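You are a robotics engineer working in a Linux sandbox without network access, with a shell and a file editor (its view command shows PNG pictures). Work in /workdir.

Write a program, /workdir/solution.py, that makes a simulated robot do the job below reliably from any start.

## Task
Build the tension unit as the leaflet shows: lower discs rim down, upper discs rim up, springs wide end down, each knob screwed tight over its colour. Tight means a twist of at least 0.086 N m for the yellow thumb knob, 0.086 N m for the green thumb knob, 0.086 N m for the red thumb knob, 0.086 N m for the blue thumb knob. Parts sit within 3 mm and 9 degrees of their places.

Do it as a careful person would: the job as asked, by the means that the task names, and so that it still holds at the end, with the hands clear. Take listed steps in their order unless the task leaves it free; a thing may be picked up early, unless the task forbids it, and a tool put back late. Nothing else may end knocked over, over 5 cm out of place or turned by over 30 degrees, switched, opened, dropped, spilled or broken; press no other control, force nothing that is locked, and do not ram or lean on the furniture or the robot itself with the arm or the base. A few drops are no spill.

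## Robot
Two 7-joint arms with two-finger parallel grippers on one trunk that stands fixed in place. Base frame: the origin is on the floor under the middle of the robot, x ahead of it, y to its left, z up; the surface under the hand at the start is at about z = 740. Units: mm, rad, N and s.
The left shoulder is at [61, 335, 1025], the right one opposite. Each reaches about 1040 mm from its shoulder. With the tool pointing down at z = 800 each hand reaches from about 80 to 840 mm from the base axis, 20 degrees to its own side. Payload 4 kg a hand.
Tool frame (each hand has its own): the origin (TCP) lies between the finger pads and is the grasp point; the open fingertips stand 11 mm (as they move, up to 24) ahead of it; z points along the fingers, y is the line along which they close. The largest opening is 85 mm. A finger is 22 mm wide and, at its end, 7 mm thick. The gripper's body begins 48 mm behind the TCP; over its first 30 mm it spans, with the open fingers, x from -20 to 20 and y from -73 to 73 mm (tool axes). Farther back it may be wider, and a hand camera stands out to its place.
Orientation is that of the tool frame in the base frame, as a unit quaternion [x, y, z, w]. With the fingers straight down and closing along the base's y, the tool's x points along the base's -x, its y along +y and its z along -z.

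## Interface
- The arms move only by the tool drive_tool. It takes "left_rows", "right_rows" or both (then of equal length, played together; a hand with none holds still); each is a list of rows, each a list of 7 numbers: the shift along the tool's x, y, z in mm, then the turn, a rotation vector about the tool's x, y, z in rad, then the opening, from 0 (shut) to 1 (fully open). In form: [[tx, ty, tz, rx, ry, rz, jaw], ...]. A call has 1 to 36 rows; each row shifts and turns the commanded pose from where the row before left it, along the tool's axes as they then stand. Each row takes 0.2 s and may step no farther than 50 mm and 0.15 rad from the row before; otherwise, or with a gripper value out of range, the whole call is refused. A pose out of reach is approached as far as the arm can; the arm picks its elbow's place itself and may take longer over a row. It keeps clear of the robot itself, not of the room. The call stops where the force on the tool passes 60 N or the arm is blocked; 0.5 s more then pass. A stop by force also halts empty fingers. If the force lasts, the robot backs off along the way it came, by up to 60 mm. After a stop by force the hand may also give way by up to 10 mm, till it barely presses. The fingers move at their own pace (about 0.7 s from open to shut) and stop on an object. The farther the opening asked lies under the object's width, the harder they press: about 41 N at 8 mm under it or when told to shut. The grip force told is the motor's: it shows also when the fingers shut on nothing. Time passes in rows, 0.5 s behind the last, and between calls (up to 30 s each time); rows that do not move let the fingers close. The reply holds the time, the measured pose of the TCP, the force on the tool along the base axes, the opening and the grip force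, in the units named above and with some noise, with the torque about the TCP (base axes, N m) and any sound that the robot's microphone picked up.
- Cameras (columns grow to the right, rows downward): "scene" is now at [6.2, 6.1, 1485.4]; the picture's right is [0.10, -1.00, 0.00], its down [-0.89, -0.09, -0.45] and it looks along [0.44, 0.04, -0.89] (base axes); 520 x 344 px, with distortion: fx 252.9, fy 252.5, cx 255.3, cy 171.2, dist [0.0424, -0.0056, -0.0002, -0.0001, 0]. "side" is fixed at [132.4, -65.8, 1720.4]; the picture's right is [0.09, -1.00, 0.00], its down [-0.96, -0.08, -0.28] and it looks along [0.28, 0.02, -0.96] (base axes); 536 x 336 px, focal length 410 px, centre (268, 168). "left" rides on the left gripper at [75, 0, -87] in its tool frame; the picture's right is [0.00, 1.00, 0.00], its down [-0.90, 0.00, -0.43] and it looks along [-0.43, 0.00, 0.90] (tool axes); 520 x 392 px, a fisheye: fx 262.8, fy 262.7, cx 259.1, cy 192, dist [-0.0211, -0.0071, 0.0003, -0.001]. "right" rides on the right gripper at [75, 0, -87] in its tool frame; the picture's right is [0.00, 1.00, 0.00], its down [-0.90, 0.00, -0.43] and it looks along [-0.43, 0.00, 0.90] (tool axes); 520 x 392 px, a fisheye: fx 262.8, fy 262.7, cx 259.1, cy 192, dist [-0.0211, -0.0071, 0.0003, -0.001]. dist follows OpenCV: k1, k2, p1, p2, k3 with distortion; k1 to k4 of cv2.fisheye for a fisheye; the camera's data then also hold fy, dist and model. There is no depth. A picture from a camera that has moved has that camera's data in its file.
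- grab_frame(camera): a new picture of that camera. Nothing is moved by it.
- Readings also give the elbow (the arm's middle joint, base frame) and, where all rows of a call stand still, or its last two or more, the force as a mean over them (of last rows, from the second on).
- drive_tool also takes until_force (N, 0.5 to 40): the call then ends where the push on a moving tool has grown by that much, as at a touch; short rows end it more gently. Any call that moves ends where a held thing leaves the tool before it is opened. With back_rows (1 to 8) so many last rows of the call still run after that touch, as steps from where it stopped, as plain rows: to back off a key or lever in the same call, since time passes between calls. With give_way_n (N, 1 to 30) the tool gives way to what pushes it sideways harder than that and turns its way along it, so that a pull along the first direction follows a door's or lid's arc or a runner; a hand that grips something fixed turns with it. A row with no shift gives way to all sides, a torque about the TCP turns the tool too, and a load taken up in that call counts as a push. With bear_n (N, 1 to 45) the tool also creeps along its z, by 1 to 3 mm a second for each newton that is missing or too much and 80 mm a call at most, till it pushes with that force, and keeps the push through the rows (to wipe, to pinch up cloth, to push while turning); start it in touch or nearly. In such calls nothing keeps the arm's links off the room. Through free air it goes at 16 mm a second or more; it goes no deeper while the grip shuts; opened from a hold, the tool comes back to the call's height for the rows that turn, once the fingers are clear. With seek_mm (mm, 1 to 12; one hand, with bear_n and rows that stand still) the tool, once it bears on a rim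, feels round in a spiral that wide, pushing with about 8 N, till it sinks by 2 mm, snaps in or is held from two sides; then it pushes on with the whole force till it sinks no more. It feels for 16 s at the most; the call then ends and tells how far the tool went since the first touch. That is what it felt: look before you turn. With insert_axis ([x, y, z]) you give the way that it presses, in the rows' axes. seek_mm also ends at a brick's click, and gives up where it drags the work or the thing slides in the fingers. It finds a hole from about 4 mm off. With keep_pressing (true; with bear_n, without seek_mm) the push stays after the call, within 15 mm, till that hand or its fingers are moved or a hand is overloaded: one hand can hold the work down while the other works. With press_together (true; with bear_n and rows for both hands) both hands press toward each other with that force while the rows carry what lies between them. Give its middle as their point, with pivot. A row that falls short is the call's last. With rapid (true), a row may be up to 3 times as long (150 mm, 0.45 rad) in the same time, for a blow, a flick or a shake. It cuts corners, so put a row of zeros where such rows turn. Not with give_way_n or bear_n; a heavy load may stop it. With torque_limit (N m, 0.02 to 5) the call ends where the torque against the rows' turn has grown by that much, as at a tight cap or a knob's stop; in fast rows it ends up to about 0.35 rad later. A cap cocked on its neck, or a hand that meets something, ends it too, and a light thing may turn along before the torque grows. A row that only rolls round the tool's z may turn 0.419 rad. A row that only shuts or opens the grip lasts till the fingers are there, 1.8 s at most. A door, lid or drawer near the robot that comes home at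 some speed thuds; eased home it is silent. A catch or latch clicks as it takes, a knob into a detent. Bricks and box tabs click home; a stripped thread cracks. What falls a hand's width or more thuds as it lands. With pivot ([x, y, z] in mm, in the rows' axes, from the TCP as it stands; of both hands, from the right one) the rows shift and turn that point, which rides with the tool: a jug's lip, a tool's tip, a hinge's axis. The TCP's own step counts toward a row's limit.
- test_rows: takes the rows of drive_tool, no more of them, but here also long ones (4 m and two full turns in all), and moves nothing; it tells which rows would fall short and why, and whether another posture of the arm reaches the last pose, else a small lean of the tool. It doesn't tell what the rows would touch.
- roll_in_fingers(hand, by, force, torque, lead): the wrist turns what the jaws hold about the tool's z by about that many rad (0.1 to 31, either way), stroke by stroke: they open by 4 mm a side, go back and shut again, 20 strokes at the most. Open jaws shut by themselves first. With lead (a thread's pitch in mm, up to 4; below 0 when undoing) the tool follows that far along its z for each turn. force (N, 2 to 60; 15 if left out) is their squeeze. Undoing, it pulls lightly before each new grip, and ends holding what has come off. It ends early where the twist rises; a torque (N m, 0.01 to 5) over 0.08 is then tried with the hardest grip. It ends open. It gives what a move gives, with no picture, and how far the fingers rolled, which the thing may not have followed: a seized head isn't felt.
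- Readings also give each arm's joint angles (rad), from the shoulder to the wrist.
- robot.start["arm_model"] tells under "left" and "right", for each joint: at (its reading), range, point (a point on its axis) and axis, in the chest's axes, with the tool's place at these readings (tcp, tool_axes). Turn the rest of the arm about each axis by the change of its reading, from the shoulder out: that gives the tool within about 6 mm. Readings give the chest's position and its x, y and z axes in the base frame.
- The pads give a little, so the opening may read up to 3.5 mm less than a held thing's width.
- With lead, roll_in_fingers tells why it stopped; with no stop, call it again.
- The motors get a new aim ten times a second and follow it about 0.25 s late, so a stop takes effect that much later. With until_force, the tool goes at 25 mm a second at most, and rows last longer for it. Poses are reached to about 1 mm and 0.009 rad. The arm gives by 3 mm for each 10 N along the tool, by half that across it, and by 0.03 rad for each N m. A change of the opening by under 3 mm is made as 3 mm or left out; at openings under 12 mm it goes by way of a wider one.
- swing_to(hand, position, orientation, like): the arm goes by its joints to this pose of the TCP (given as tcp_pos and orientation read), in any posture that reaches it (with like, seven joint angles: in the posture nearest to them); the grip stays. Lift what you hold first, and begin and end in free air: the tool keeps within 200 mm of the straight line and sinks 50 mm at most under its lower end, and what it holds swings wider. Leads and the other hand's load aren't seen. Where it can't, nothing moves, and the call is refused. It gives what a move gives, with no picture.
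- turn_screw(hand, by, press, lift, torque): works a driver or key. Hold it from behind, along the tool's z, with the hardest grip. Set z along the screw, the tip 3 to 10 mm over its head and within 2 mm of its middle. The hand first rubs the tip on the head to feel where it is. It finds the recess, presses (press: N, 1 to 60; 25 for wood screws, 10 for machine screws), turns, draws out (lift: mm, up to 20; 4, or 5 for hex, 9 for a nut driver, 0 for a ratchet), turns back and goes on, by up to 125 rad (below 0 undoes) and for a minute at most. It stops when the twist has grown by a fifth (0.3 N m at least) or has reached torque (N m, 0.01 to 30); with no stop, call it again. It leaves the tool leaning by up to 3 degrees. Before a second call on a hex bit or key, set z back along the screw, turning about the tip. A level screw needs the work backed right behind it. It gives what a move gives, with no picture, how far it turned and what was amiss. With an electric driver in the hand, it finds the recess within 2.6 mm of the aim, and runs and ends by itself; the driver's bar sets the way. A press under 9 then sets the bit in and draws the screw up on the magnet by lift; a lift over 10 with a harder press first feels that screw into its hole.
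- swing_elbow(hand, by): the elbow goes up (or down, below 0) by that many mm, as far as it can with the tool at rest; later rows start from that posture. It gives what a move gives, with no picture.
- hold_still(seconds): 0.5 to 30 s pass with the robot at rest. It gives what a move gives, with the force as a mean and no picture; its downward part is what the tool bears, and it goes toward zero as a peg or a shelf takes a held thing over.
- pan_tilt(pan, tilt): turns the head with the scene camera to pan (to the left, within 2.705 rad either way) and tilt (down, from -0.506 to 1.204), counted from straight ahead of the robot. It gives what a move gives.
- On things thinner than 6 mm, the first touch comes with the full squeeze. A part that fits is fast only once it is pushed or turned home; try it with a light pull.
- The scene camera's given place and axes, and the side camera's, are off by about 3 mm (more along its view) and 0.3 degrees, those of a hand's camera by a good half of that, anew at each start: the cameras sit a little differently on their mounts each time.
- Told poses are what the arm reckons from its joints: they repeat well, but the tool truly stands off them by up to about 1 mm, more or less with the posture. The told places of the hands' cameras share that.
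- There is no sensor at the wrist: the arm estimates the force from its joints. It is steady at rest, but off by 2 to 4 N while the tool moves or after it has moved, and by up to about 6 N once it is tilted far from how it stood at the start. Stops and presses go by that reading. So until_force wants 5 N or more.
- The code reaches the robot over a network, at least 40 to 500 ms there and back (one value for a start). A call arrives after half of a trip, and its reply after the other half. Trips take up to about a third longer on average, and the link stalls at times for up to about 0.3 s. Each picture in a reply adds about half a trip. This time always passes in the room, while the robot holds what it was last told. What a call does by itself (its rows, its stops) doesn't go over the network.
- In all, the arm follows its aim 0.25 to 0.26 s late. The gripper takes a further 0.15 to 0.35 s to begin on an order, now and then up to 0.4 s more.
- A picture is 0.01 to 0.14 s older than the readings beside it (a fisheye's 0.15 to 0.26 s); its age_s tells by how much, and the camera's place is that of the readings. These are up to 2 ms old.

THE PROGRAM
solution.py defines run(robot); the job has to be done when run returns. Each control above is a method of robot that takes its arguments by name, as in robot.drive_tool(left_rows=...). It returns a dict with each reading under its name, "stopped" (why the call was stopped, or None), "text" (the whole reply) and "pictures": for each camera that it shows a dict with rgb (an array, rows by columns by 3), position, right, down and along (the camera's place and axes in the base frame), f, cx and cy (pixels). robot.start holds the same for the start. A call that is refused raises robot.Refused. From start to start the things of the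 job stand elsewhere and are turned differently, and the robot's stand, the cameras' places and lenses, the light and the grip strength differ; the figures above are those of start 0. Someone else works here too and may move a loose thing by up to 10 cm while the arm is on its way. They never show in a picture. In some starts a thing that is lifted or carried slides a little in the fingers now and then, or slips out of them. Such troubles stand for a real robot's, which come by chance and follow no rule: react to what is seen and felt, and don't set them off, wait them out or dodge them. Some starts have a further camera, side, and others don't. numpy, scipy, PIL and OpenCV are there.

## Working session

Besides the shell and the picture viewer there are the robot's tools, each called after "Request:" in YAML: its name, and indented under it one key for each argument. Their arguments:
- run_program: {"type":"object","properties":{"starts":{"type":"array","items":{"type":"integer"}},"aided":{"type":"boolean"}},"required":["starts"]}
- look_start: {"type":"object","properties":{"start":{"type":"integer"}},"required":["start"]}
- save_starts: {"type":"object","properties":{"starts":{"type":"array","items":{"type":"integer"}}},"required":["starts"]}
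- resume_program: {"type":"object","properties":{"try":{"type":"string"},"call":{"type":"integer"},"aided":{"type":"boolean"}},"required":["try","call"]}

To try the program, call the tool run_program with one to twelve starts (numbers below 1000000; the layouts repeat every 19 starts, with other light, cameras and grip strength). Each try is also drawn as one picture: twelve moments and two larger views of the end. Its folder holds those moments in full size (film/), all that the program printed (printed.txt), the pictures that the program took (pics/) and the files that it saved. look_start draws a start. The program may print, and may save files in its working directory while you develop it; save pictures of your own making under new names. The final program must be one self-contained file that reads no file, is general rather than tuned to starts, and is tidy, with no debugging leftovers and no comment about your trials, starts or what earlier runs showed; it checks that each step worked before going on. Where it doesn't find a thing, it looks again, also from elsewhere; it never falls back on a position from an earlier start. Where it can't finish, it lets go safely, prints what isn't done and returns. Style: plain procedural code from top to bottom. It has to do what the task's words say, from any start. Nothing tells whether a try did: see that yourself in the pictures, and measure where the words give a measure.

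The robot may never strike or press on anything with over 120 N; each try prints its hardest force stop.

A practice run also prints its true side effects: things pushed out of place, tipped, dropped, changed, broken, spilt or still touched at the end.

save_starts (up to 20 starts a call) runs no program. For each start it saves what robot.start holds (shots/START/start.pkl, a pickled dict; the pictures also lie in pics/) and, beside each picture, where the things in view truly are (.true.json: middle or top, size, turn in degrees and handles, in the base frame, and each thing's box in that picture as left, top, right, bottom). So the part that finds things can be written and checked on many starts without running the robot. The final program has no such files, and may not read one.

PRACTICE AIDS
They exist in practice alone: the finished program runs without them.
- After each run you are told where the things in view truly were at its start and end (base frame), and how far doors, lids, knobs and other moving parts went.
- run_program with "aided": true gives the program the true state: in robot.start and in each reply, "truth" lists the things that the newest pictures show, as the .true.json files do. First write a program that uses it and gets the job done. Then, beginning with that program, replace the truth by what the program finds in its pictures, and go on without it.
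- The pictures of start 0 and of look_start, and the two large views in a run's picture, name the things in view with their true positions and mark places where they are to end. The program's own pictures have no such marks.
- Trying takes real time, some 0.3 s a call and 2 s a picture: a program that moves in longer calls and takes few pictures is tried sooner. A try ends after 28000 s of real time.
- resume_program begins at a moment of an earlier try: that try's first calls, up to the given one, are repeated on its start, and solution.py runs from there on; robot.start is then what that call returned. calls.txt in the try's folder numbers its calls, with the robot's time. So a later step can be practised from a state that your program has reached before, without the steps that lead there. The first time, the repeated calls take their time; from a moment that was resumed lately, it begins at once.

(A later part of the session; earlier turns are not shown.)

```bash
cd /workdir; wc -l src/*.py; cat mk.sh; cat src/a_head.py src/b_cam.py src/c_move.py src/d_base.py
```

```text
   63 src/a_head.py
   75 src/b_cam.py
  182 src/c_move.py
   74 src/d_base.py
   51 src/e_colour.py
   68 src/f_find.py
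  120 src/g_fit.py
  179 src/h_survey.py
  164 src/i_plan.py
  225 src/j_act.py
   89 src/k_main.py
 1290 total
#!/bin/bash
cd /workdir; cat src/*.py dev/harness.py "$@" > solution.py; python -m pyflakes solution.py 2>/dev/null; python -c "import ast;ast.parse(open('solution.py').read())"; wc -l solution.py
"""Builds the thread tension unit: eyelet bar, lower discs, upper discs, springs, thumb knobs.

Lengths are in mm and angles in rad, in the robot's base frame. A hand pose is the array
(x, y, z, yaw, lean x, lean y): the downward tool is turned by yaw about the vertical, then
its fingers are swung along the level vector lean.
"""
from types import SimpleNamespace

import cv2
import numpy as np
from scipy.optimize import least_squares
from scipy.spatial.transform import Rotation

# The robot.
HANDS = ('left', 'right')
SIDE = {'left': 1, 'right': -1}
SHOULDER = {'left': np.array([61., 333., 1025.]), 'right': np.array([61., -333., 1025.])}
UPPER_ARM, FOREARM = 420.8, 314.3
WRIST = 309.5           # from the TCP back to the wrist's centre
REACH = 722.            # from the shoulder to the wrist's centre, with some bend left
TIP = 24.               # the nearly shut fingertips stand this far ahead of the TCP
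FULL_OPENING = 85.
STEEP = .45             # a hand that leans farther needs a posture of the arm that suits it
SET_DOWN_PITCH = -1.3, .6
CAMERA = np.array([75., 0., -87.])
CAMERA_AXES = np.array([[0., 1., 0.], [-.9, 0., -.43], [-.43, 0., .9]])
DOWN = np.diag([-1., 1., -1.])
UP = np.array([0., 0., 1.])

# The unit; heights are above the table.
NOMINAL_TABLE = 740.
TRAY, ON_PEG, PLATE, POST_TOP = 8., 20., 28., 64.5
POST_PITCH, RING_RADIUS, PINS_BEHIND = 52., 19.4, 29.
BAR_LENGTH, BAR_HOLE = 190., 52.
THREAD_PITCH, THREAD_TURNS = 1., 6.
TWIST = .14             # N m, with a margin over what counts as tight
TAPER = .12             # of the springs and knobs
HOVER = 90.             # at this height the gripper and its load clear everything on the table
CELL = 2.               # of the maps of the table

# Per shape: its width and height, how far past its middle the fingertips reach, and the opening
# with which they come. A profile lists radii along the axis, from the wide end to the narrow one.
SHAPES = {
    'bar': SimpleNamespace(width=12., height=10., depth=3., jaw=26.),
    'disc': SimpleNamespace(width=24.6, height=5., depth=6., jaw=36., profile=((12.3, -1), (12.3, 1))),
    'spring': SimpleNamespace(width=15., height=18., depth=7., jaw=27., profile=((7., -8.7), (5., 8.7))),
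    'knob': SimpleNamespace(width=25., height=18., depth=6.5, jaw=38., profile=((12.75, -9), (10.5, 9)))}
KNOBS = ('yellow', 'green', 'red', 'blue')
SHAPES.update({colour: SHAPES['knob'] for colour in KNOBS})
HUES = {'table': (-.155, -.1), 'bench': (-.11, .14), 'wood': (.21, -.34), 'metal': (.02, 0.),
        'yellow': (.08, -.74), 'green': (-.46, -.34), 'red': (.7, -.06), 'blue': (-.25, .42)}

# Where the hands take pictures: (ahead of the base, toward their own side, height, roll, pitch).
CLOSE_STATIONS = [(-5, -15, 115, 2.2, 0), (0, 45, 150, 1., 0), (-15, 0, 115, .2, .35)]
PLATE_STATIONS = [(50, 75, 135, .3, 0), (20, 0, 135, .3, 0), (50, -75, 135, .5, 0)]
WIDE_STATIONS = {'left': [(0, 40, 240, .2, 0), (-20, 200, 240, .2, 0), (-110, 280, 240, .2, 0), (-110, 60, 240, .2, 0)],
                 'right': [(-100, 60, 240, .2, 0), (5, 240, 240, .2, 0), (-90, 220, 240, .2, 0)]}


class Failed(Exception):
    """A step did not work."""


# ---------------------------------------------------------------- cameras

def make_view(picture, mount=np.zeros(6)):
    """A picture with its camera; mount corrects the told place by a shift and a turn."""
    u, _, vt = np.linalg.svd(np.array([picture['right'], picture['down'], picture['along']], float))
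    axes = u @ vt
    return SimpleNamespace(
        rgb=np.asarray(picture['rgb'], np.float32),
        origin=np.array(picture['position'], float) + mount[:3] @ axes,
        axes=Rotation.from_rotvec(mount[3:]).as_matrix() @ axes,
        focal=np.array([picture['f'], picture.get('fy', picture['f'])]),
        centre=np.array([picture['cx'], picture['cy']]),
        dist=np.array(picture.get('dist', np.zeros(5)), float),
        fisheye=picture.get('model') == 'fisheye')


def project(view, points):
    """The pixels at which points appear."""
    q = (np.asarray(points, float) - view.origin) @ view.axes.T
    radius = np.hypot(q[..., 0], q[..., 1]) + 1e-9
    angle = np.minimum(np.arctan2(radius, q[..., 2]), 1.45)
    r = angle if view.fisheye else np.tan(np.minimum(angle, 1.1))
    k = view.dist
    bend = 1 + r ** 2 * (k[0] + r ** 2 * (k[1] + view.fisheye * r ** 2 * (k[2] + r ** 2 * k[3])))
    return view.centre + view.focal * q[..., :2] * (r * bend / radius)[..., None]


def rays(view, pixels):
    """The directions in which a hand camera's pixels look."""
    xy = (np.asarray(pixels, float) - view.centre) / view.focal
    radius = np.hypot(xy[..., 0], xy[..., 1]) + 1e-12
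    t, k = radius, view.dist
    for _ in range(6):
        t = radius / (1 + t ** 2 * (k[0] + t ** 2 * (k[1] + t ** 2 * (k[2] + t ** 2 * k[3]))))
    return np.concatenate([xy * (np.sin(t) / radius)[..., None], np.cos(t)[..., None]], -1) @ view.axes


def on_level(view, pixels, z):
    """Where the rays of pixels meet the level z."""
    d = rays(view, pixels)
    return view.origin + d * ((z - view.origin[2]) / d[..., 2])[..., None]


def sample(image, pixels):
    """An image's values at a two-dimensional array of pixels; 0 outside of it."""
    pixels = np.asarray(pixels, np.float32)
    return cv2.remap(image, pixels[..., 0], pixels[..., 1], cv2.INTER_LINEAR)


def level_grid(low, high, z, cell):
    """Points on the level z, with x along the rows and y along the columns."""
    x, y = np.meshgrid(np.arange(low[0], high[0], cell), np.arange(low[1], high[1], cell), indexing='ij')
    return np.stack([x, y, np.full_like(x, z)], -1)


def heading(angle):
    return np.stack([np.cos(angle), np.sin(angle), np.zeros_like(angle)], -1)


def ring_kernel(inner, outer, cell):
    n = int(outer / cell) + 1
    radius = np.hypot(*np.mgrid[-n:n + 1, -n:n + 1]) * cell
    kernel = ((radius >= inner) & (radius <= outer)).astype(np.float32)
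    return kernel / kernel.sum()


def morph(image, operation, radius):
    """A morphological operation with a round kernel whose radius is in pixels."""
    return cv2.morphologyEx(image, operation, np.uint8(ring_kernel(0, radius, 1) > 0))


def saturation(rgb):
    return 1 - rgb.min(-1) / (rgb.max(-1) + 1e-3)


# ---------------------------------------------------------------- arms

def swing(lean):
    return Rotation.from_rotvec([lean[1], -lean[0], 0]).as_matrix()


def tool_axes(pose):
    c, s = np.cos(pose[3]), np.sin(pose[3])
    return swing(pose[4:]) @ [[c, -s, 0], [s, c, 0], [0, 0, 1]] @ DOWN


def make_pose(point, yaw, pitch=0.):
    """A pose whose fingers are swung away from the hand camera's side by pitch."""
    return np.array([*point, yaw, pitch * np.cos(yaw), pitch * np.sin(yaw)], float)


def shifted(pose, by):
    return pose + [*by, 0, 0, 0]


def at_height(pose, z):
    return shifted(pose, (z - pose[2]) * UP)


def azimuth(hand, point):
    return np.arctan2(point[1] - SHOULDER[hand][1], point[0] - SHOULDER[hand][0])


def wrist_yaw(hand, point, roll):
    """The yaw with the wrist rolled that far (0 to 2 pi) from the end of its range."""
    return azimuth(hand, point) + SIDE[hand] * roll


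def stretch(hand, pose):
    """How far the wrist's centre is from the shoulder."""
    return np.linalg.norm(pose[:3] - WRIST * tool_axes(pose)[:, 2] - SHOULDER[hand])


def within_reach(hand, pose):
    """The pose, leant outward until the arm reaches it; past a modest lean it is drawn in."""
    outward = heading(azimuth(hand, pose))
    while stretch(hand, pose) > REACH:
        pose = pose + (np.r_[0, 0, 0, 0, .02 * outward[:2]] if pose[4:] @ outward[:2] < .3 else np.r_[-5 * outward, 0, 0, 0])
    return pose


def measured(job, hand):
    """The TCP's place and axes as last read."""
    return (np.array(job.reading[hand + '_tcp_pos'], float),
            Rotation.from_quat(job.reading[hand + '_orientation']).as_matrix())


def opening(job, hand):
    return job.reading[hand + '_opening']


def last_joint(job, hand):
    """The wrist's roll, counted clockwise from above."""
    return SIDE[hand] * job.reading[hand + '_joint angles'][6]


def assume_commanded(job, hand, place, axes):
    """Notes the pose from which a hand's next rows start."""
    arm = job.arms[hand]
    arm.place, arm.axes = place, axes
    fingers = axes[:, 2]
    lean = fingers[:2] / np.sinc(np.arccos(np.clip(-fingers[2], -1, 1)) / np.pi)
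    across = swing(lean).T @ axes[:, 1]
    rough = wrist_yaw(hand, place, 2.8) - last_joint(job, hand)
    yaw = rough + (np.arctan2(-across[0], across[1]) - rough + np.pi) % (2 * np.pi) - np.pi
    arm.pose = np.r_[place, yaw, lean]


def drive(job, hand, rows, **options):
    """Plays rows of six numbers with the present jaw; returns why they stopped, if they did."""
    arm = job.arms[hand]
    place, axes = arm.place, arm.axes
    rows = [[float(v) for v in row] + [arm.jaw / FULL_OPENING] for row in rows]
    for first in range(0, len(rows), 36):
        job.reading = job.robot.drive_tool(**{hand + '_rows': rows[first:first + 36]}, **options)
        if job.reading['stopped'] or 'bear_n' in options:
            assume_commanded(job, hand, *measured(job, hand))
            return job.reading['stopped']
    for row in rows:
        place, axes = place + axes @ row[:3], axes @ Rotation.from_rotvec(row[3:6]).as_matrix()
    assume_commanded(job, hand, place, axes)
    return None


def rows_through(arm, poses, step, turn):
    """Rows along straight lines through poses, with a still row at each corner."""
    rows, place, axes = [], arm.place, arm.axes
    for start, goal in zip([arm.pose, *poses], poses):
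        change = goal - start
        count = int(np.ceil(max(np.linalg.norm(change[:3]) / step, np.linalg.norm(change[3:]) / turn)))
        if count or goal is poses[-1]:
            for pose in np.linspace(start, goal, max(count, 1) + 1)[1:]:
                turned = tool_axes(pose)
                rows.append([*(pose[:3] - place) @ axes, *Rotation.from_matrix(axes.T @ turned).as_rotvec()])
                place, axes = pose[:3], turned
            rows.append([0] * 6)
    return rows[:-1]


def move(job, hand, *poses, jaw=None, step=45., rest=0, **options):
    """Moves through poses; returns whether the last one was reached."""
    arm = job.arms[hand]
    if jaw is not None:
        arm.jaw = jaw
    if drive(job, hand, rows_through(arm, poses, step, .125) + [[0] * 6] * rest, **options):
        return False
    place, axes = measured(job, hand)
    slack, turn = place - arm.place, Rotation.from_matrix(axes @ arm.axes.T).as_rotvec()
    reached = np.linalg.norm(slack) < 4 and np.linalg.norm(turn) < .04
    if np.linalg.norm(job.reading[hand + '_wrist_force']) < 7:
        trust = .35 if reached else 1.
        assume_commanded(job, hand, arm.place + trust * slack, Rotation.from_rotvec(trust * turn).as_matrix() @ arm.axes)
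    if reached:
        arm.pose = poses[-1]
    return reached


def set_jaw(job, hand, width):
    arm = job.arms[hand]
    arm.jaw, pose = width, arm.pose
    drive(job, hand, [[0] * 6])
    arm.pose = pose


def gripper_points(width):
    """Points on the outside of the fingers, the body, the wrist and the camera, in the tool's frame."""
    half = width / 2
    slices = ((11, half + 1, TIP), (11, half + 7, TIP), (11, half + 10, 5), (13, half + 22, -15),
              (18, half + 36, -32), (20, 73, -48), (36, 55, -85))
    points = [(x * sx, y * sy, z) for x, y, z in slices for sx in (-1, 0, 1) for sy in (-1, 1)]
    points += [48 * spoke + z * UP for spoke in heading(np.arange(8) * np.pi / 4) for z in (-140, -200, -260, -320)]
    points += [CAMERA + [x, y, z] for x, z in ((-18, 8), (20, 8), (30, -25)) for y in (-25, 25)]
    return np.array(points)


def lowest(pose):
    """The level of the gripper's lowest point."""
    return pose[2] + (gripper_points(40) @ tool_axes(pose)[2]).min()


def over(job, pose):
    """The pose, raised if need be so that the gripper clears everything on the table."""
    return shifted(pose, max(job.table + HOVER - lowest(pose), 0) * UP)


def way_to(job, hand, goal):
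    """Poses that lead over everything to above a goal, and round the leaflets behind the base."""
    start, goal = over(job, job.arms[hand].pose), over(job, goal)
    way = [start, goal]
    if np.linalg.norm(goal[:2] - start[:2]) > 80 or abs(goal[3] - start[3]) > .5:
        way[1:1] = [shifted(pose, [min(job.base[0] + 5 - pose[0], 0), 0, 0]) for pose in way]
    if np.linalg.norm(start[4:]) + np.linalg.norm(goal[4:]) > .5:
        way.insert(len(way) // 2, over(job, (way[len(way) // 2 - 1] + way[len(way) // 2]) / 2))
    return [within_reach(hand, pose) for pose in way]


def travel(job, hand, goal, **options):
    return move(job, hand, *way_to(job, hand, goal), **options)


def park(job, hand):
    """Lifts a hand and takes it to its own side, out of the other one's way."""
    place = np.array([290., SIDE[hand] * 590., job.table + 270])
    if np.linalg.norm(job.arms[hand].pose[:3] - place) > 20:
        travel(job, hand, make_pose(place, wrist_yaw(hand, place, .6)))


def change_to(job, hand):
    """Makes a hand the working one."""
    job.hand = hand
    park(job, 'left' if hand == 'right' else 'right')


def take_picture(job, hand):
    return job.robot.grab_frame(camera=hand)['pictures'][hand]


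# ---------------------------------------------------------------- the base

def post_places(base):
    """The four rings' centres from the base's (x, y, z, yaw), leftmost first."""
    return base[:3] + np.outer([1.5, .5, -.5, -1.5], POST_PITCH * heading(base[3] + np.pi / 2))


def spot_base(view):
    """The best match of four coloured rings in a row on white: its score and (x, y, z, yaw)."""
    cell = 2.
    grid = level_grid((250, -350), (860, 560), NOMINAL_TABLE + PLATE, cell)
    brightness = view.rgb.min(-1)
    low, high = np.percentile(brightness, [88, 97])
    white = np.median(view.rgb[(brightness >= low) & (brightness <= high)], 0)
    top = sample(view.rgb, project(view, grid)) / white
    colourful = saturation(top) * (top.max(-1) > .2)
    pale = np.minimum(top.min(-1), .8) * (colourful < .25)
    ring = (cv2.filter2D(np.minimum(colourful, .6), -1, ring_kernel(9, 17, cell))
            + cv2.filter2D(pale, -1, ring_kernel(22, 29, cell)))
    best = 0, None
    for yaw in np.radians(np.arange(-40, 41, 2)):
        row = np.min([cv2.warpAffine(ring, np.float32([[1, 0, -dy], [0, 1, -dx]]), ring.shape[::-1])
                      for dx, dy, _ in post_places(np.array([0, 0, 0, yaw])) / cell], 0)
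        if row.max() > best[0]:
            best = row.max(), np.r_[grid[np.unravel_index(row.argmax(), row.shape)], yaw]
    return best


def ring_edges(view, base, span):
    """Pixels on the rings' outlines, found within span of where base puts them, and their rings."""
    spokes = heading(np.linspace(0, 2 * np.pi, 60, endpoint=False))
    radii = RING_RADIUS + np.arange(-span, span + .1, .2)
    pixels, rings = [], []
    for index, centre in enumerate(post_places(base)):
        rgb = sample(view.rgb, project(view, centre + spokes[:, None] * radii[:, None]))
        inner, outer = rgb[:, :4].mean(1), rgb[:, -4:].mean(1)
        clean = (saturation(inner) > saturation(outer) + .2) & (outer.min(1) > inner.min(1) + 40)
        paleness = rgb.min(-1)
        share = (paleness - inner.min(1)[:, None]) / (outer.min(1) - inner.min(1) + 1e-3)[:, None]
        edge = radii[-1] + .1 - .2 * np.clip(share, -.1, 1.1).sum(1)
        pixels.append(project(view, centre + spokes * edge[:, None])[clean])
        rings += [index] * clean.sum()
    return np.concatenate(pixels), np.array(rings, int)


def tempered(residuals, scale):
    """Residuals whose squares count ever less beyond scale, so that outliers do little harm."""
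    return np.sign(residuals) * scale * np.sqrt(np.log1p((residuals / scale) ** 2))


def fit_base(pictures, base):
    """The base's pose and the camera's mounting error that explain the rings in all pictures."""
    x = np.r_[base, np.zeros(7)]
    for span in (7, 4, 3, 3):
        edges = [ring_edges(make_view(picture, x[4:10]), x[:4], span) for picture in pictures]
        if sum(len(rings) > 100 for _, rings in edges) < 3:
            raise Failed('the rings of the base are not seen')

        def gaps(x):
            return np.concatenate([
                np.linalg.norm(on_level(make_view({**picture, 'rgb': 0}, x[4:10]), pixels, x[2])
                               - post_places(x[:4])[rings], axis=1) - RING_RADIUS - x[10]
                for picture, (pixels, rings) in zip(pictures, edges)])

        def misfit(x):
            return np.r_[tempered(gaps(x), span / 6) / 2.2, x[4:7] / [1.5, 1.5, 3.5], x[7:10] / .0035,
                         tempered(x[2] - NOMINAL_TABLE - PLATE, 1.) / .7]

        x = least_squares(misfit, x, x_scale=[1, 1, 1, .01, 1, 1, 1, .01, .01, .01, 1]).x
    if np.median(abs(gaps(x))) > .6:
        raise Failed('the rings of the base do not fit')
    return x[:4], x[4:10]
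```

```bash
cd /workdir; cat src/e_colour.py src/f_find.py src/g_fit.py
```

```text
# ---------------------------------------------------------------- colours

def chroma(rgb):
    """Red and blue against green, on a scale that does not depend on the exposure."""
    logs = np.log(rgb + 4)
    return logs[..., ::2] - logs[..., 1:2]


def colour_cast(views, base):
    """How far a camera shows the bare table before the base from its usual hue."""
    strip = level_grid(base[:2] - [190, 150], base[:2] + [-60, 150], base[2] - PLATE, 4)
    hues = np.concatenate([chroma(sample(view.rgb, project(view, strip))).reshape(-1, 2) for view in views])
    return np.median(hues[hues[:, 0] < -.02], 0) - HUES['table']


def past_fingers(view, width):
    """The pixels of a hand camera that show neither the gripper nor the rim of the lens."""
    pixels = np.moveaxis(np.indices(view.rgb.shape[1::-1]), 0, -1).swapaxes(0, 1)
    local = rays(view, pixels) @ view.axes.T
    direction = local @ CAMERA_AXES
    x, y, _ = np.moveaxis(CAMERA + direction * ((TIP - CAMERA[2]) / np.maximum(direction[..., 2:], .01)), -1, 0)
    return ((x > 14) | ((abs(y) < width / 2 - 2) & (x > -45))) & (local[..., 2] > .47)


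def sharpness(light):
    """A map of sharp edges, which shadows do not have."""
    return np.clip((morph(np.log(light + 4), cv2.MORPH_GRADIENT, 1) - .12) / .1, 0, 1)


def dark_coils(light):
    """A map of small, sharply drawn patches that are darker than their surroundings."""
    logs = np.log(light + 4)
    dark = np.clip((morph(logs, cv2.MORPH_CLOSE, 14) - logs - .18) / .2, 0, 1)
    return morph(morph(np.minimum(dark, sharpness(light)), cv2.MORPH_CLOSE, 6), cv2.MORPH_OPEN, 2.3)


def classify(view, cast, width):
    """Adds maps of how much each pixel looks like each material; glaring white counts as metal."""
    rgb = cv2.GaussianBlur(view.rgb, (0, 0), .6)
    hue = (chroma(rgb) - cast) * np.clip((250 - rgb.min(-1, keepdims=True)) / 50, 0, 1)
    gaps = np.array([np.linalg.norm(hue - usual, axis=-1) for usual in HUES.values()], np.float32)
    shares = np.exp((gaps.min(0) - gaps) / .04)
    seen = past_fingers(view, width).astype(np.float32)
    maps = dict(zip(HUES, seen * shares / shares.sum(0)))
    maps['table'] += maps.pop('bench')
    view.maps = {**maps, 'floor': maps['table'] + maps['wood'], 'seen': seen, 'light': rgb.mean(-1),
                 'sharp': sharpness(rgb.mean(-1)), 'spring': seen * dark_coils(rgb.mean(-1)),
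                 'disc': morph(morph(maps['metal'], cv2.MORPH_OPEN, 2), cv2.MORPH_CLOSE, 7)}
    return view


# ---------------------------------------------------------------- finding parts

def top_view(views, grid, name):
    """A map's values at the points of a grid, as a mean in which near views count most."""
    total, weights = 0, 1e-9
    for view in views:
        pixels = project(view, grid)
        weight = (sample(view.maps['seen'], pixels) > .99) * (200 / np.linalg.norm(grid - view.origin, axis=-1)) ** 6
        total, weights = total + weight * sample(view.maps[name], pixels), weights + weight
    return (total / weights).astype(np.float32)


def ring_mean(image, inner, outer):
    return cv2.filter2D(image, -1, ring_kernel(inner, outer, CELL))


def spot_round(views, kind, low, high, table):
    """Likely places of a kind of round part between two corners: its material with bare floor round it."""
    grid = level_grid(low, high, table + (19 if kind == 'disc' else 12), CELL)
    inner, outer, clear = {'disc': (6, 10.5, 16), 'spring': (0, 4.5, 10.5)}.get(kind, (0, 9, 17))
    floor, wood, metal, seen = (top_view(views, grid, name) for name in ('floor', 'wood', 'metal', 'seen'))
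    material = metal if kind == 'disc' else top_view(views, grid, kind)
    around = ring_mean(seen, clear, clear + 5) + .05
    score = ring_mean(material, inner, outer) * ring_mean(floor, clear, clear + 5) / np.maximum(around, .6)
    if kind == 'spring':
        score *= np.minimum(ring_mean(metal + floor - wood, 0, 6.5) / .6, 1)
    peaks = (score == cv2.dilate(score, np.ones((11, 11)))) & (score > {'disc': .62, 'spring': .7}.get(kind, .5))
    wood = ring_mean(wood, clear, clear + 5) / around
    return [SimpleNamespace(kind=kind, place=grid[i, j], axis=None, score=score[i, j], wood=wood[i, j])
            for i, j in np.argwhere(peaks)]


def spot_bar(views, low, high, table):
    """The likeliest place of the bar between two corners: a strip of metal with bare floor on both sides."""
    grid = level_grid(np.subtract(low, 100), np.add(high, 100), table + SHAPES['bar'].height, CELL)
    metal, floor, seen = (top_view(views, grid, name) for name in ('metal', 'floor', 'seen'))
    offsets = np.moveaxis(np.mgrid[-55:56, -55:56], 0, -1) * CELL
    best = SimpleNamespace(score=0)
    for yaw in np.radians(np.arange(0, 180, 3)):
        along, across = abs(offsets @ heading(yaw)[:2]), abs(offsets @ heading(yaw + np.pi / 2)[:2])
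        strip = (along < BAR_LENGTH / 2 - 3) & (across < 4.5)
        border = (along < BAR_LENGTH / 2 + 14) & (across < 16) & ((along > BAR_LENGTH / 2 + 4) | (across > 11))
        strip, border = (mask.astype(np.float32) / mask.sum() for mask in (strip, border))
        score = cv2.filter2D(metal + .6 * (1 - seen), -1, strip) * cv2.filter2D(floor + .6 * (1 - seen), -1, border)
        score = score[50:-50, 50:-50]
        if score.max() > best.score:
            place = grid[50:, 50:][np.unravel_index(score.argmax(), score.shape)] - UP * SHAPES['bar'].height / 2
            best = SimpleNamespace(kind='bar', place=place, axis=None, yaw=yaw, score=score.max(), wood=0)
    return [best] if best.score > .55 else []


def spot(job, views, kind, low, high):
    """Likely places of a kind of loose part between two corners."""
    found = spot_bar(views, low, high, job.table) if kind == 'bar' else spot_round(views, kind, low, high, job.table)
    return [part for part in found if job.top[cells_of(job, part.place)]
            and not any(apart(part, other) < 22 for other in job.foreign)]


def cells_of(job, points):
    """The indices of points in the maps of the table."""
    cells = np.clip(np.round((points[..., :2] - job.grid[0, 0, :2]) / CELL), 0, np.array(job.grid.shape[:2]) - 1)
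    return tuple(cells.astype(int).T)


def apart(part, other):
    return np.linalg.norm(part.place[:2] - other.place[:2])


def outline_points(kind, centre, axis):
    """Points on the circles that bound a round part."""
    across = np.linalg.svd(axis[None])[2][1:]
    spokes = heading(np.linspace(0, 2 * np.pi, 20, endpoint=False))[:, :2] @ across
    return np.concatenate([centre + along * axis + radius * spokes for radius, along in SHAPES[kind].profile])


def fit_outline(views, part, table):
    """The centre and axis with which a round part best covers its material in the views, and the misfit."""
    normals = heading(np.linspace(0, 2 * np.pi, 24, endpoint=False))[:, :2].T
    supports = table + np.array([0] * int(part.wood < .6) + [TRAY] * int(part.wood > .15))
    may_lean = part.wood > .1 and (part.kind != 'disc' or part.wood < .45)
    windows = []
    for view in views:
        size = (18 if part.kind == 'spring' else 24) * view.focal[0] / np.linalg.norm(part.place - view.origin)
        steps = np.arange(-size, size, 1.5)
        pixels = np.stack(np.meshgrid(steps, steps), -1) + project(view, part.place)
        seen = sample(view.maps['seen'], pixels) > .99
        windows.append((view, pixels[seen] @ normals, sample(view.maps[part.kind], pixels)[seen]))

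    def misfit(x, turn):
        axis = turn @ swing(x[3:5]) @ UP
        points = outline_points(part.kind, x[:3], axis)
        gaps = [np.clip(.5 + x[5] - (reach - (project(view, points) @ normals).max(0)).max(1) / 2, 0, 1) - share
                for view, reach, share in windows]
        afloat = min(points[:, 2].min() - supports, key=abs)
        on_peg = part.kind == 'disc' and part.wood > .15 and afloat > 0
        leaning = x[3:5] if abs(turn[2, 2]) > .5 else [axis[2] - turn[2, 2]]
        return np.concatenate(gaps + [[x[5], 0 if on_peg else afloat], np.divide(leaning, .2 if may_lean else .04)])

    lying = (np.pi / 2 + TAPER) * heading(np.arange(8) * np.pi / 4)
    fits = []
    for turn in map(swing, [[0, 0]] if part.kind == 'disc' else [[0, 0], [np.pi, 0], *lying]):
        for support in supports:
            z = support - outline_points(part.kind, np.zeros(3), turn @ UP)[:, 2].min()
            fit = least_squares(misfit, np.r_[part.place[:2], z, 0, 0, 0], args=(turn,), x_scale=[1, 1, 1, .1, .1, .3],
                                ftol=1e-3, max_nfev=20)
            fits.append((fit.cost, fit.x[:3], turn @ swing(fit.x[3:5]) @ UP))
    print('   costs', [(round(float(c), 1), round(float(a[2]), 2), round(p[2])) for c, p, a in sorted(fits, key=lambda f: f[0])[:5]])
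    cost, centre, axis = min(fits, key=lambda fit: fit[0] * (1 if fit[2][2] > .9 else 1.2))
    return centre, axis, 2 * cost / (sum(share.sum() for _, _, share in windows) + 1)


def rim_contrast(views, centre, axis):
    """How much brighter a disc's edge is than the band within it: a rim that stands up shows so."""
    spokes = (outline_points('disc', np.zeros(3), axis)[:20] + axis) / SHAPES['disc'].profile[0][0]
    rings = centre + spokes[:, None] * np.array([10., 10.5, 11.5, 12.])[:, None]
    blue = np.log(np.concatenate([sample(view.rgb, project(view, rings))[..., 2] for view in views]) + 4)
    return np.median(blue[:, 2:].mean(1) - blue[:, :2].mean(1))


def hub_height(views, centre, axis):
    """How far a disc's hole lies above its rim, along the axis."""
    heights = np.arange(-8, 12, .5)
    circle = outline_points('disc', np.zeros(3), axis)[:20] + axis
    hole = centre + heights[:, None, None] * axis + np.concatenate([share * circle for share in (.08, .16, .24, .3)])
    return heights[np.argmin(sum(sample(view.maps['metal'], project(view, hole)).mean(1) for view in views))]


def hole_light(views, centre, table):
    """How bright the floor shows through a lying disc's hole: under a dish with its rim down it is dark."""
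    spokes = heading(np.linspace(0, 2 * np.pi, 24, endpoint=False))
    middles = level_grid(centre[:2] - 2.5, centre[:2] + 2.6, centre[2] + 3, .5).reshape(-1, 1, 3)
    around = np.r_[centre[:2], table] + spokes[None] * 19
    return np.mean([sample(view.maps['light'], project(view, middles + 1.2 * spokes)).mean(1).min()
                    / np.median(sample(view.maps['light'], project(view, around))) for view in views])


def measure_round(views, part, table):
    """Sets a round part's place and axis from close views; returns whether it looks as it should."""
    place, axis, misfit = fit_outline(views, part, table)
    if abs(axis[2]) > np.cos(.25 if part.kind == 'disc' else .15):
        axis = np.sign(axis[2]) * UP
    if part.kind == 'disc' and axis[2] == 1:
        print('   rim', rim_contrast(views, place, axis), hub_height(views, place, axis), place[2], hole_light(views, place, table))
        if part.wood > .15 and place[2] > table + ON_PEG - 6:
            raised = hub_height(views, place, axis) - 7 * rim_contrast(views, place, axis) - (place[2] - table - ON_PEG)
            axis = UP if raised > 2.5 else -UP
            place[2] = table + ON_PEG - 1.5 * axis[2]
        else:
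            axis = UP if hole_light(views, place, table) < .72 else -UP
            place += 1.8 * axis
    print('   fit', part.kind, place, axis, 'misfit %.3f' % misfit, 'moved', place - part.place)
    part.place, part.axis = place, axis
    return misfit < .3 and table - 2 < place[2] < table + 55


def find_hole(view, place, yaw):
    """The pixel of the darkest dot on the bar near a place, and how dark it is."""
    along, across = np.meshgrid(np.arange(-16, 16.1, .25), np.arange(-8, 8.1, .25), indexing='ij')
    pixels = project(view, place + along[..., None] * heading(yaw) + across[..., None] * heading(yaw + np.pi / 2))
    light = cv2.GaussianBlur(sample(view.maps['light'], pixels), (0, 0), 4)
    flanks = np.minimum.reduce([np.roll(light, 22, 0), np.roll(light, -22, 0), np.roll(light, 17, 1), np.roll(light, -17, 1)])
    darkness = ((flanks - light) / (flanks + 10) * (sample(view.maps['seen'], pixels) > .99))[22:-22, 17:-17]
    index = np.unravel_index(darkness.argmax(), darkness.shape)
    return pixels[22:, 17:][index], darkness[index]


def measure_bar(views, part, table):
    """Sets the bar's place, yaw and upward axis from its two holes; returns whether they were seen."""
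    holes = []
    for end in (-1, 1):
        guess = part.place + end * BAR_HOLE * heading(part.yaw) + UP * SHAPES['bar'].height / 2
        dots = [(view, *find_hole(view, guess, part.yaw)) for view in views]
        print('   holes', [(round(float(d), 2), on_level(v, p, guess[2])) for v, p, d in dots])
        dots = [(view, pixel) for view, pixel, darkness in dots if darkness > .15]
        if not dots:
            return False
        holes.append(least_squares(lambda x: np.concatenate(
            [project(view, x) - pixel for view, pixel in dots] + [[(x[2] - guess[2]) / 20]]), guess).x)
    holes = np.array(holes)
    print('   bar', holes.ravel(), np.linalg.norm(holes[1] - holes[0]))
    along = holes[1] - holes[0]
    part.yaw = np.arctan2(along[1], along[0])
    slope = along[2] / np.linalg.norm(along)
    part.axis = UP if abs(slope) < .06 else UP * np.sqrt(1 - slope ** 2) - slope * heading(part.yaw)
    part.place = holes.mean(0) - part.axis * SHAPES['bar'].height / 2
    return abs(np.linalg.norm(along) - 2 * BAR_HOLE) < 3
```

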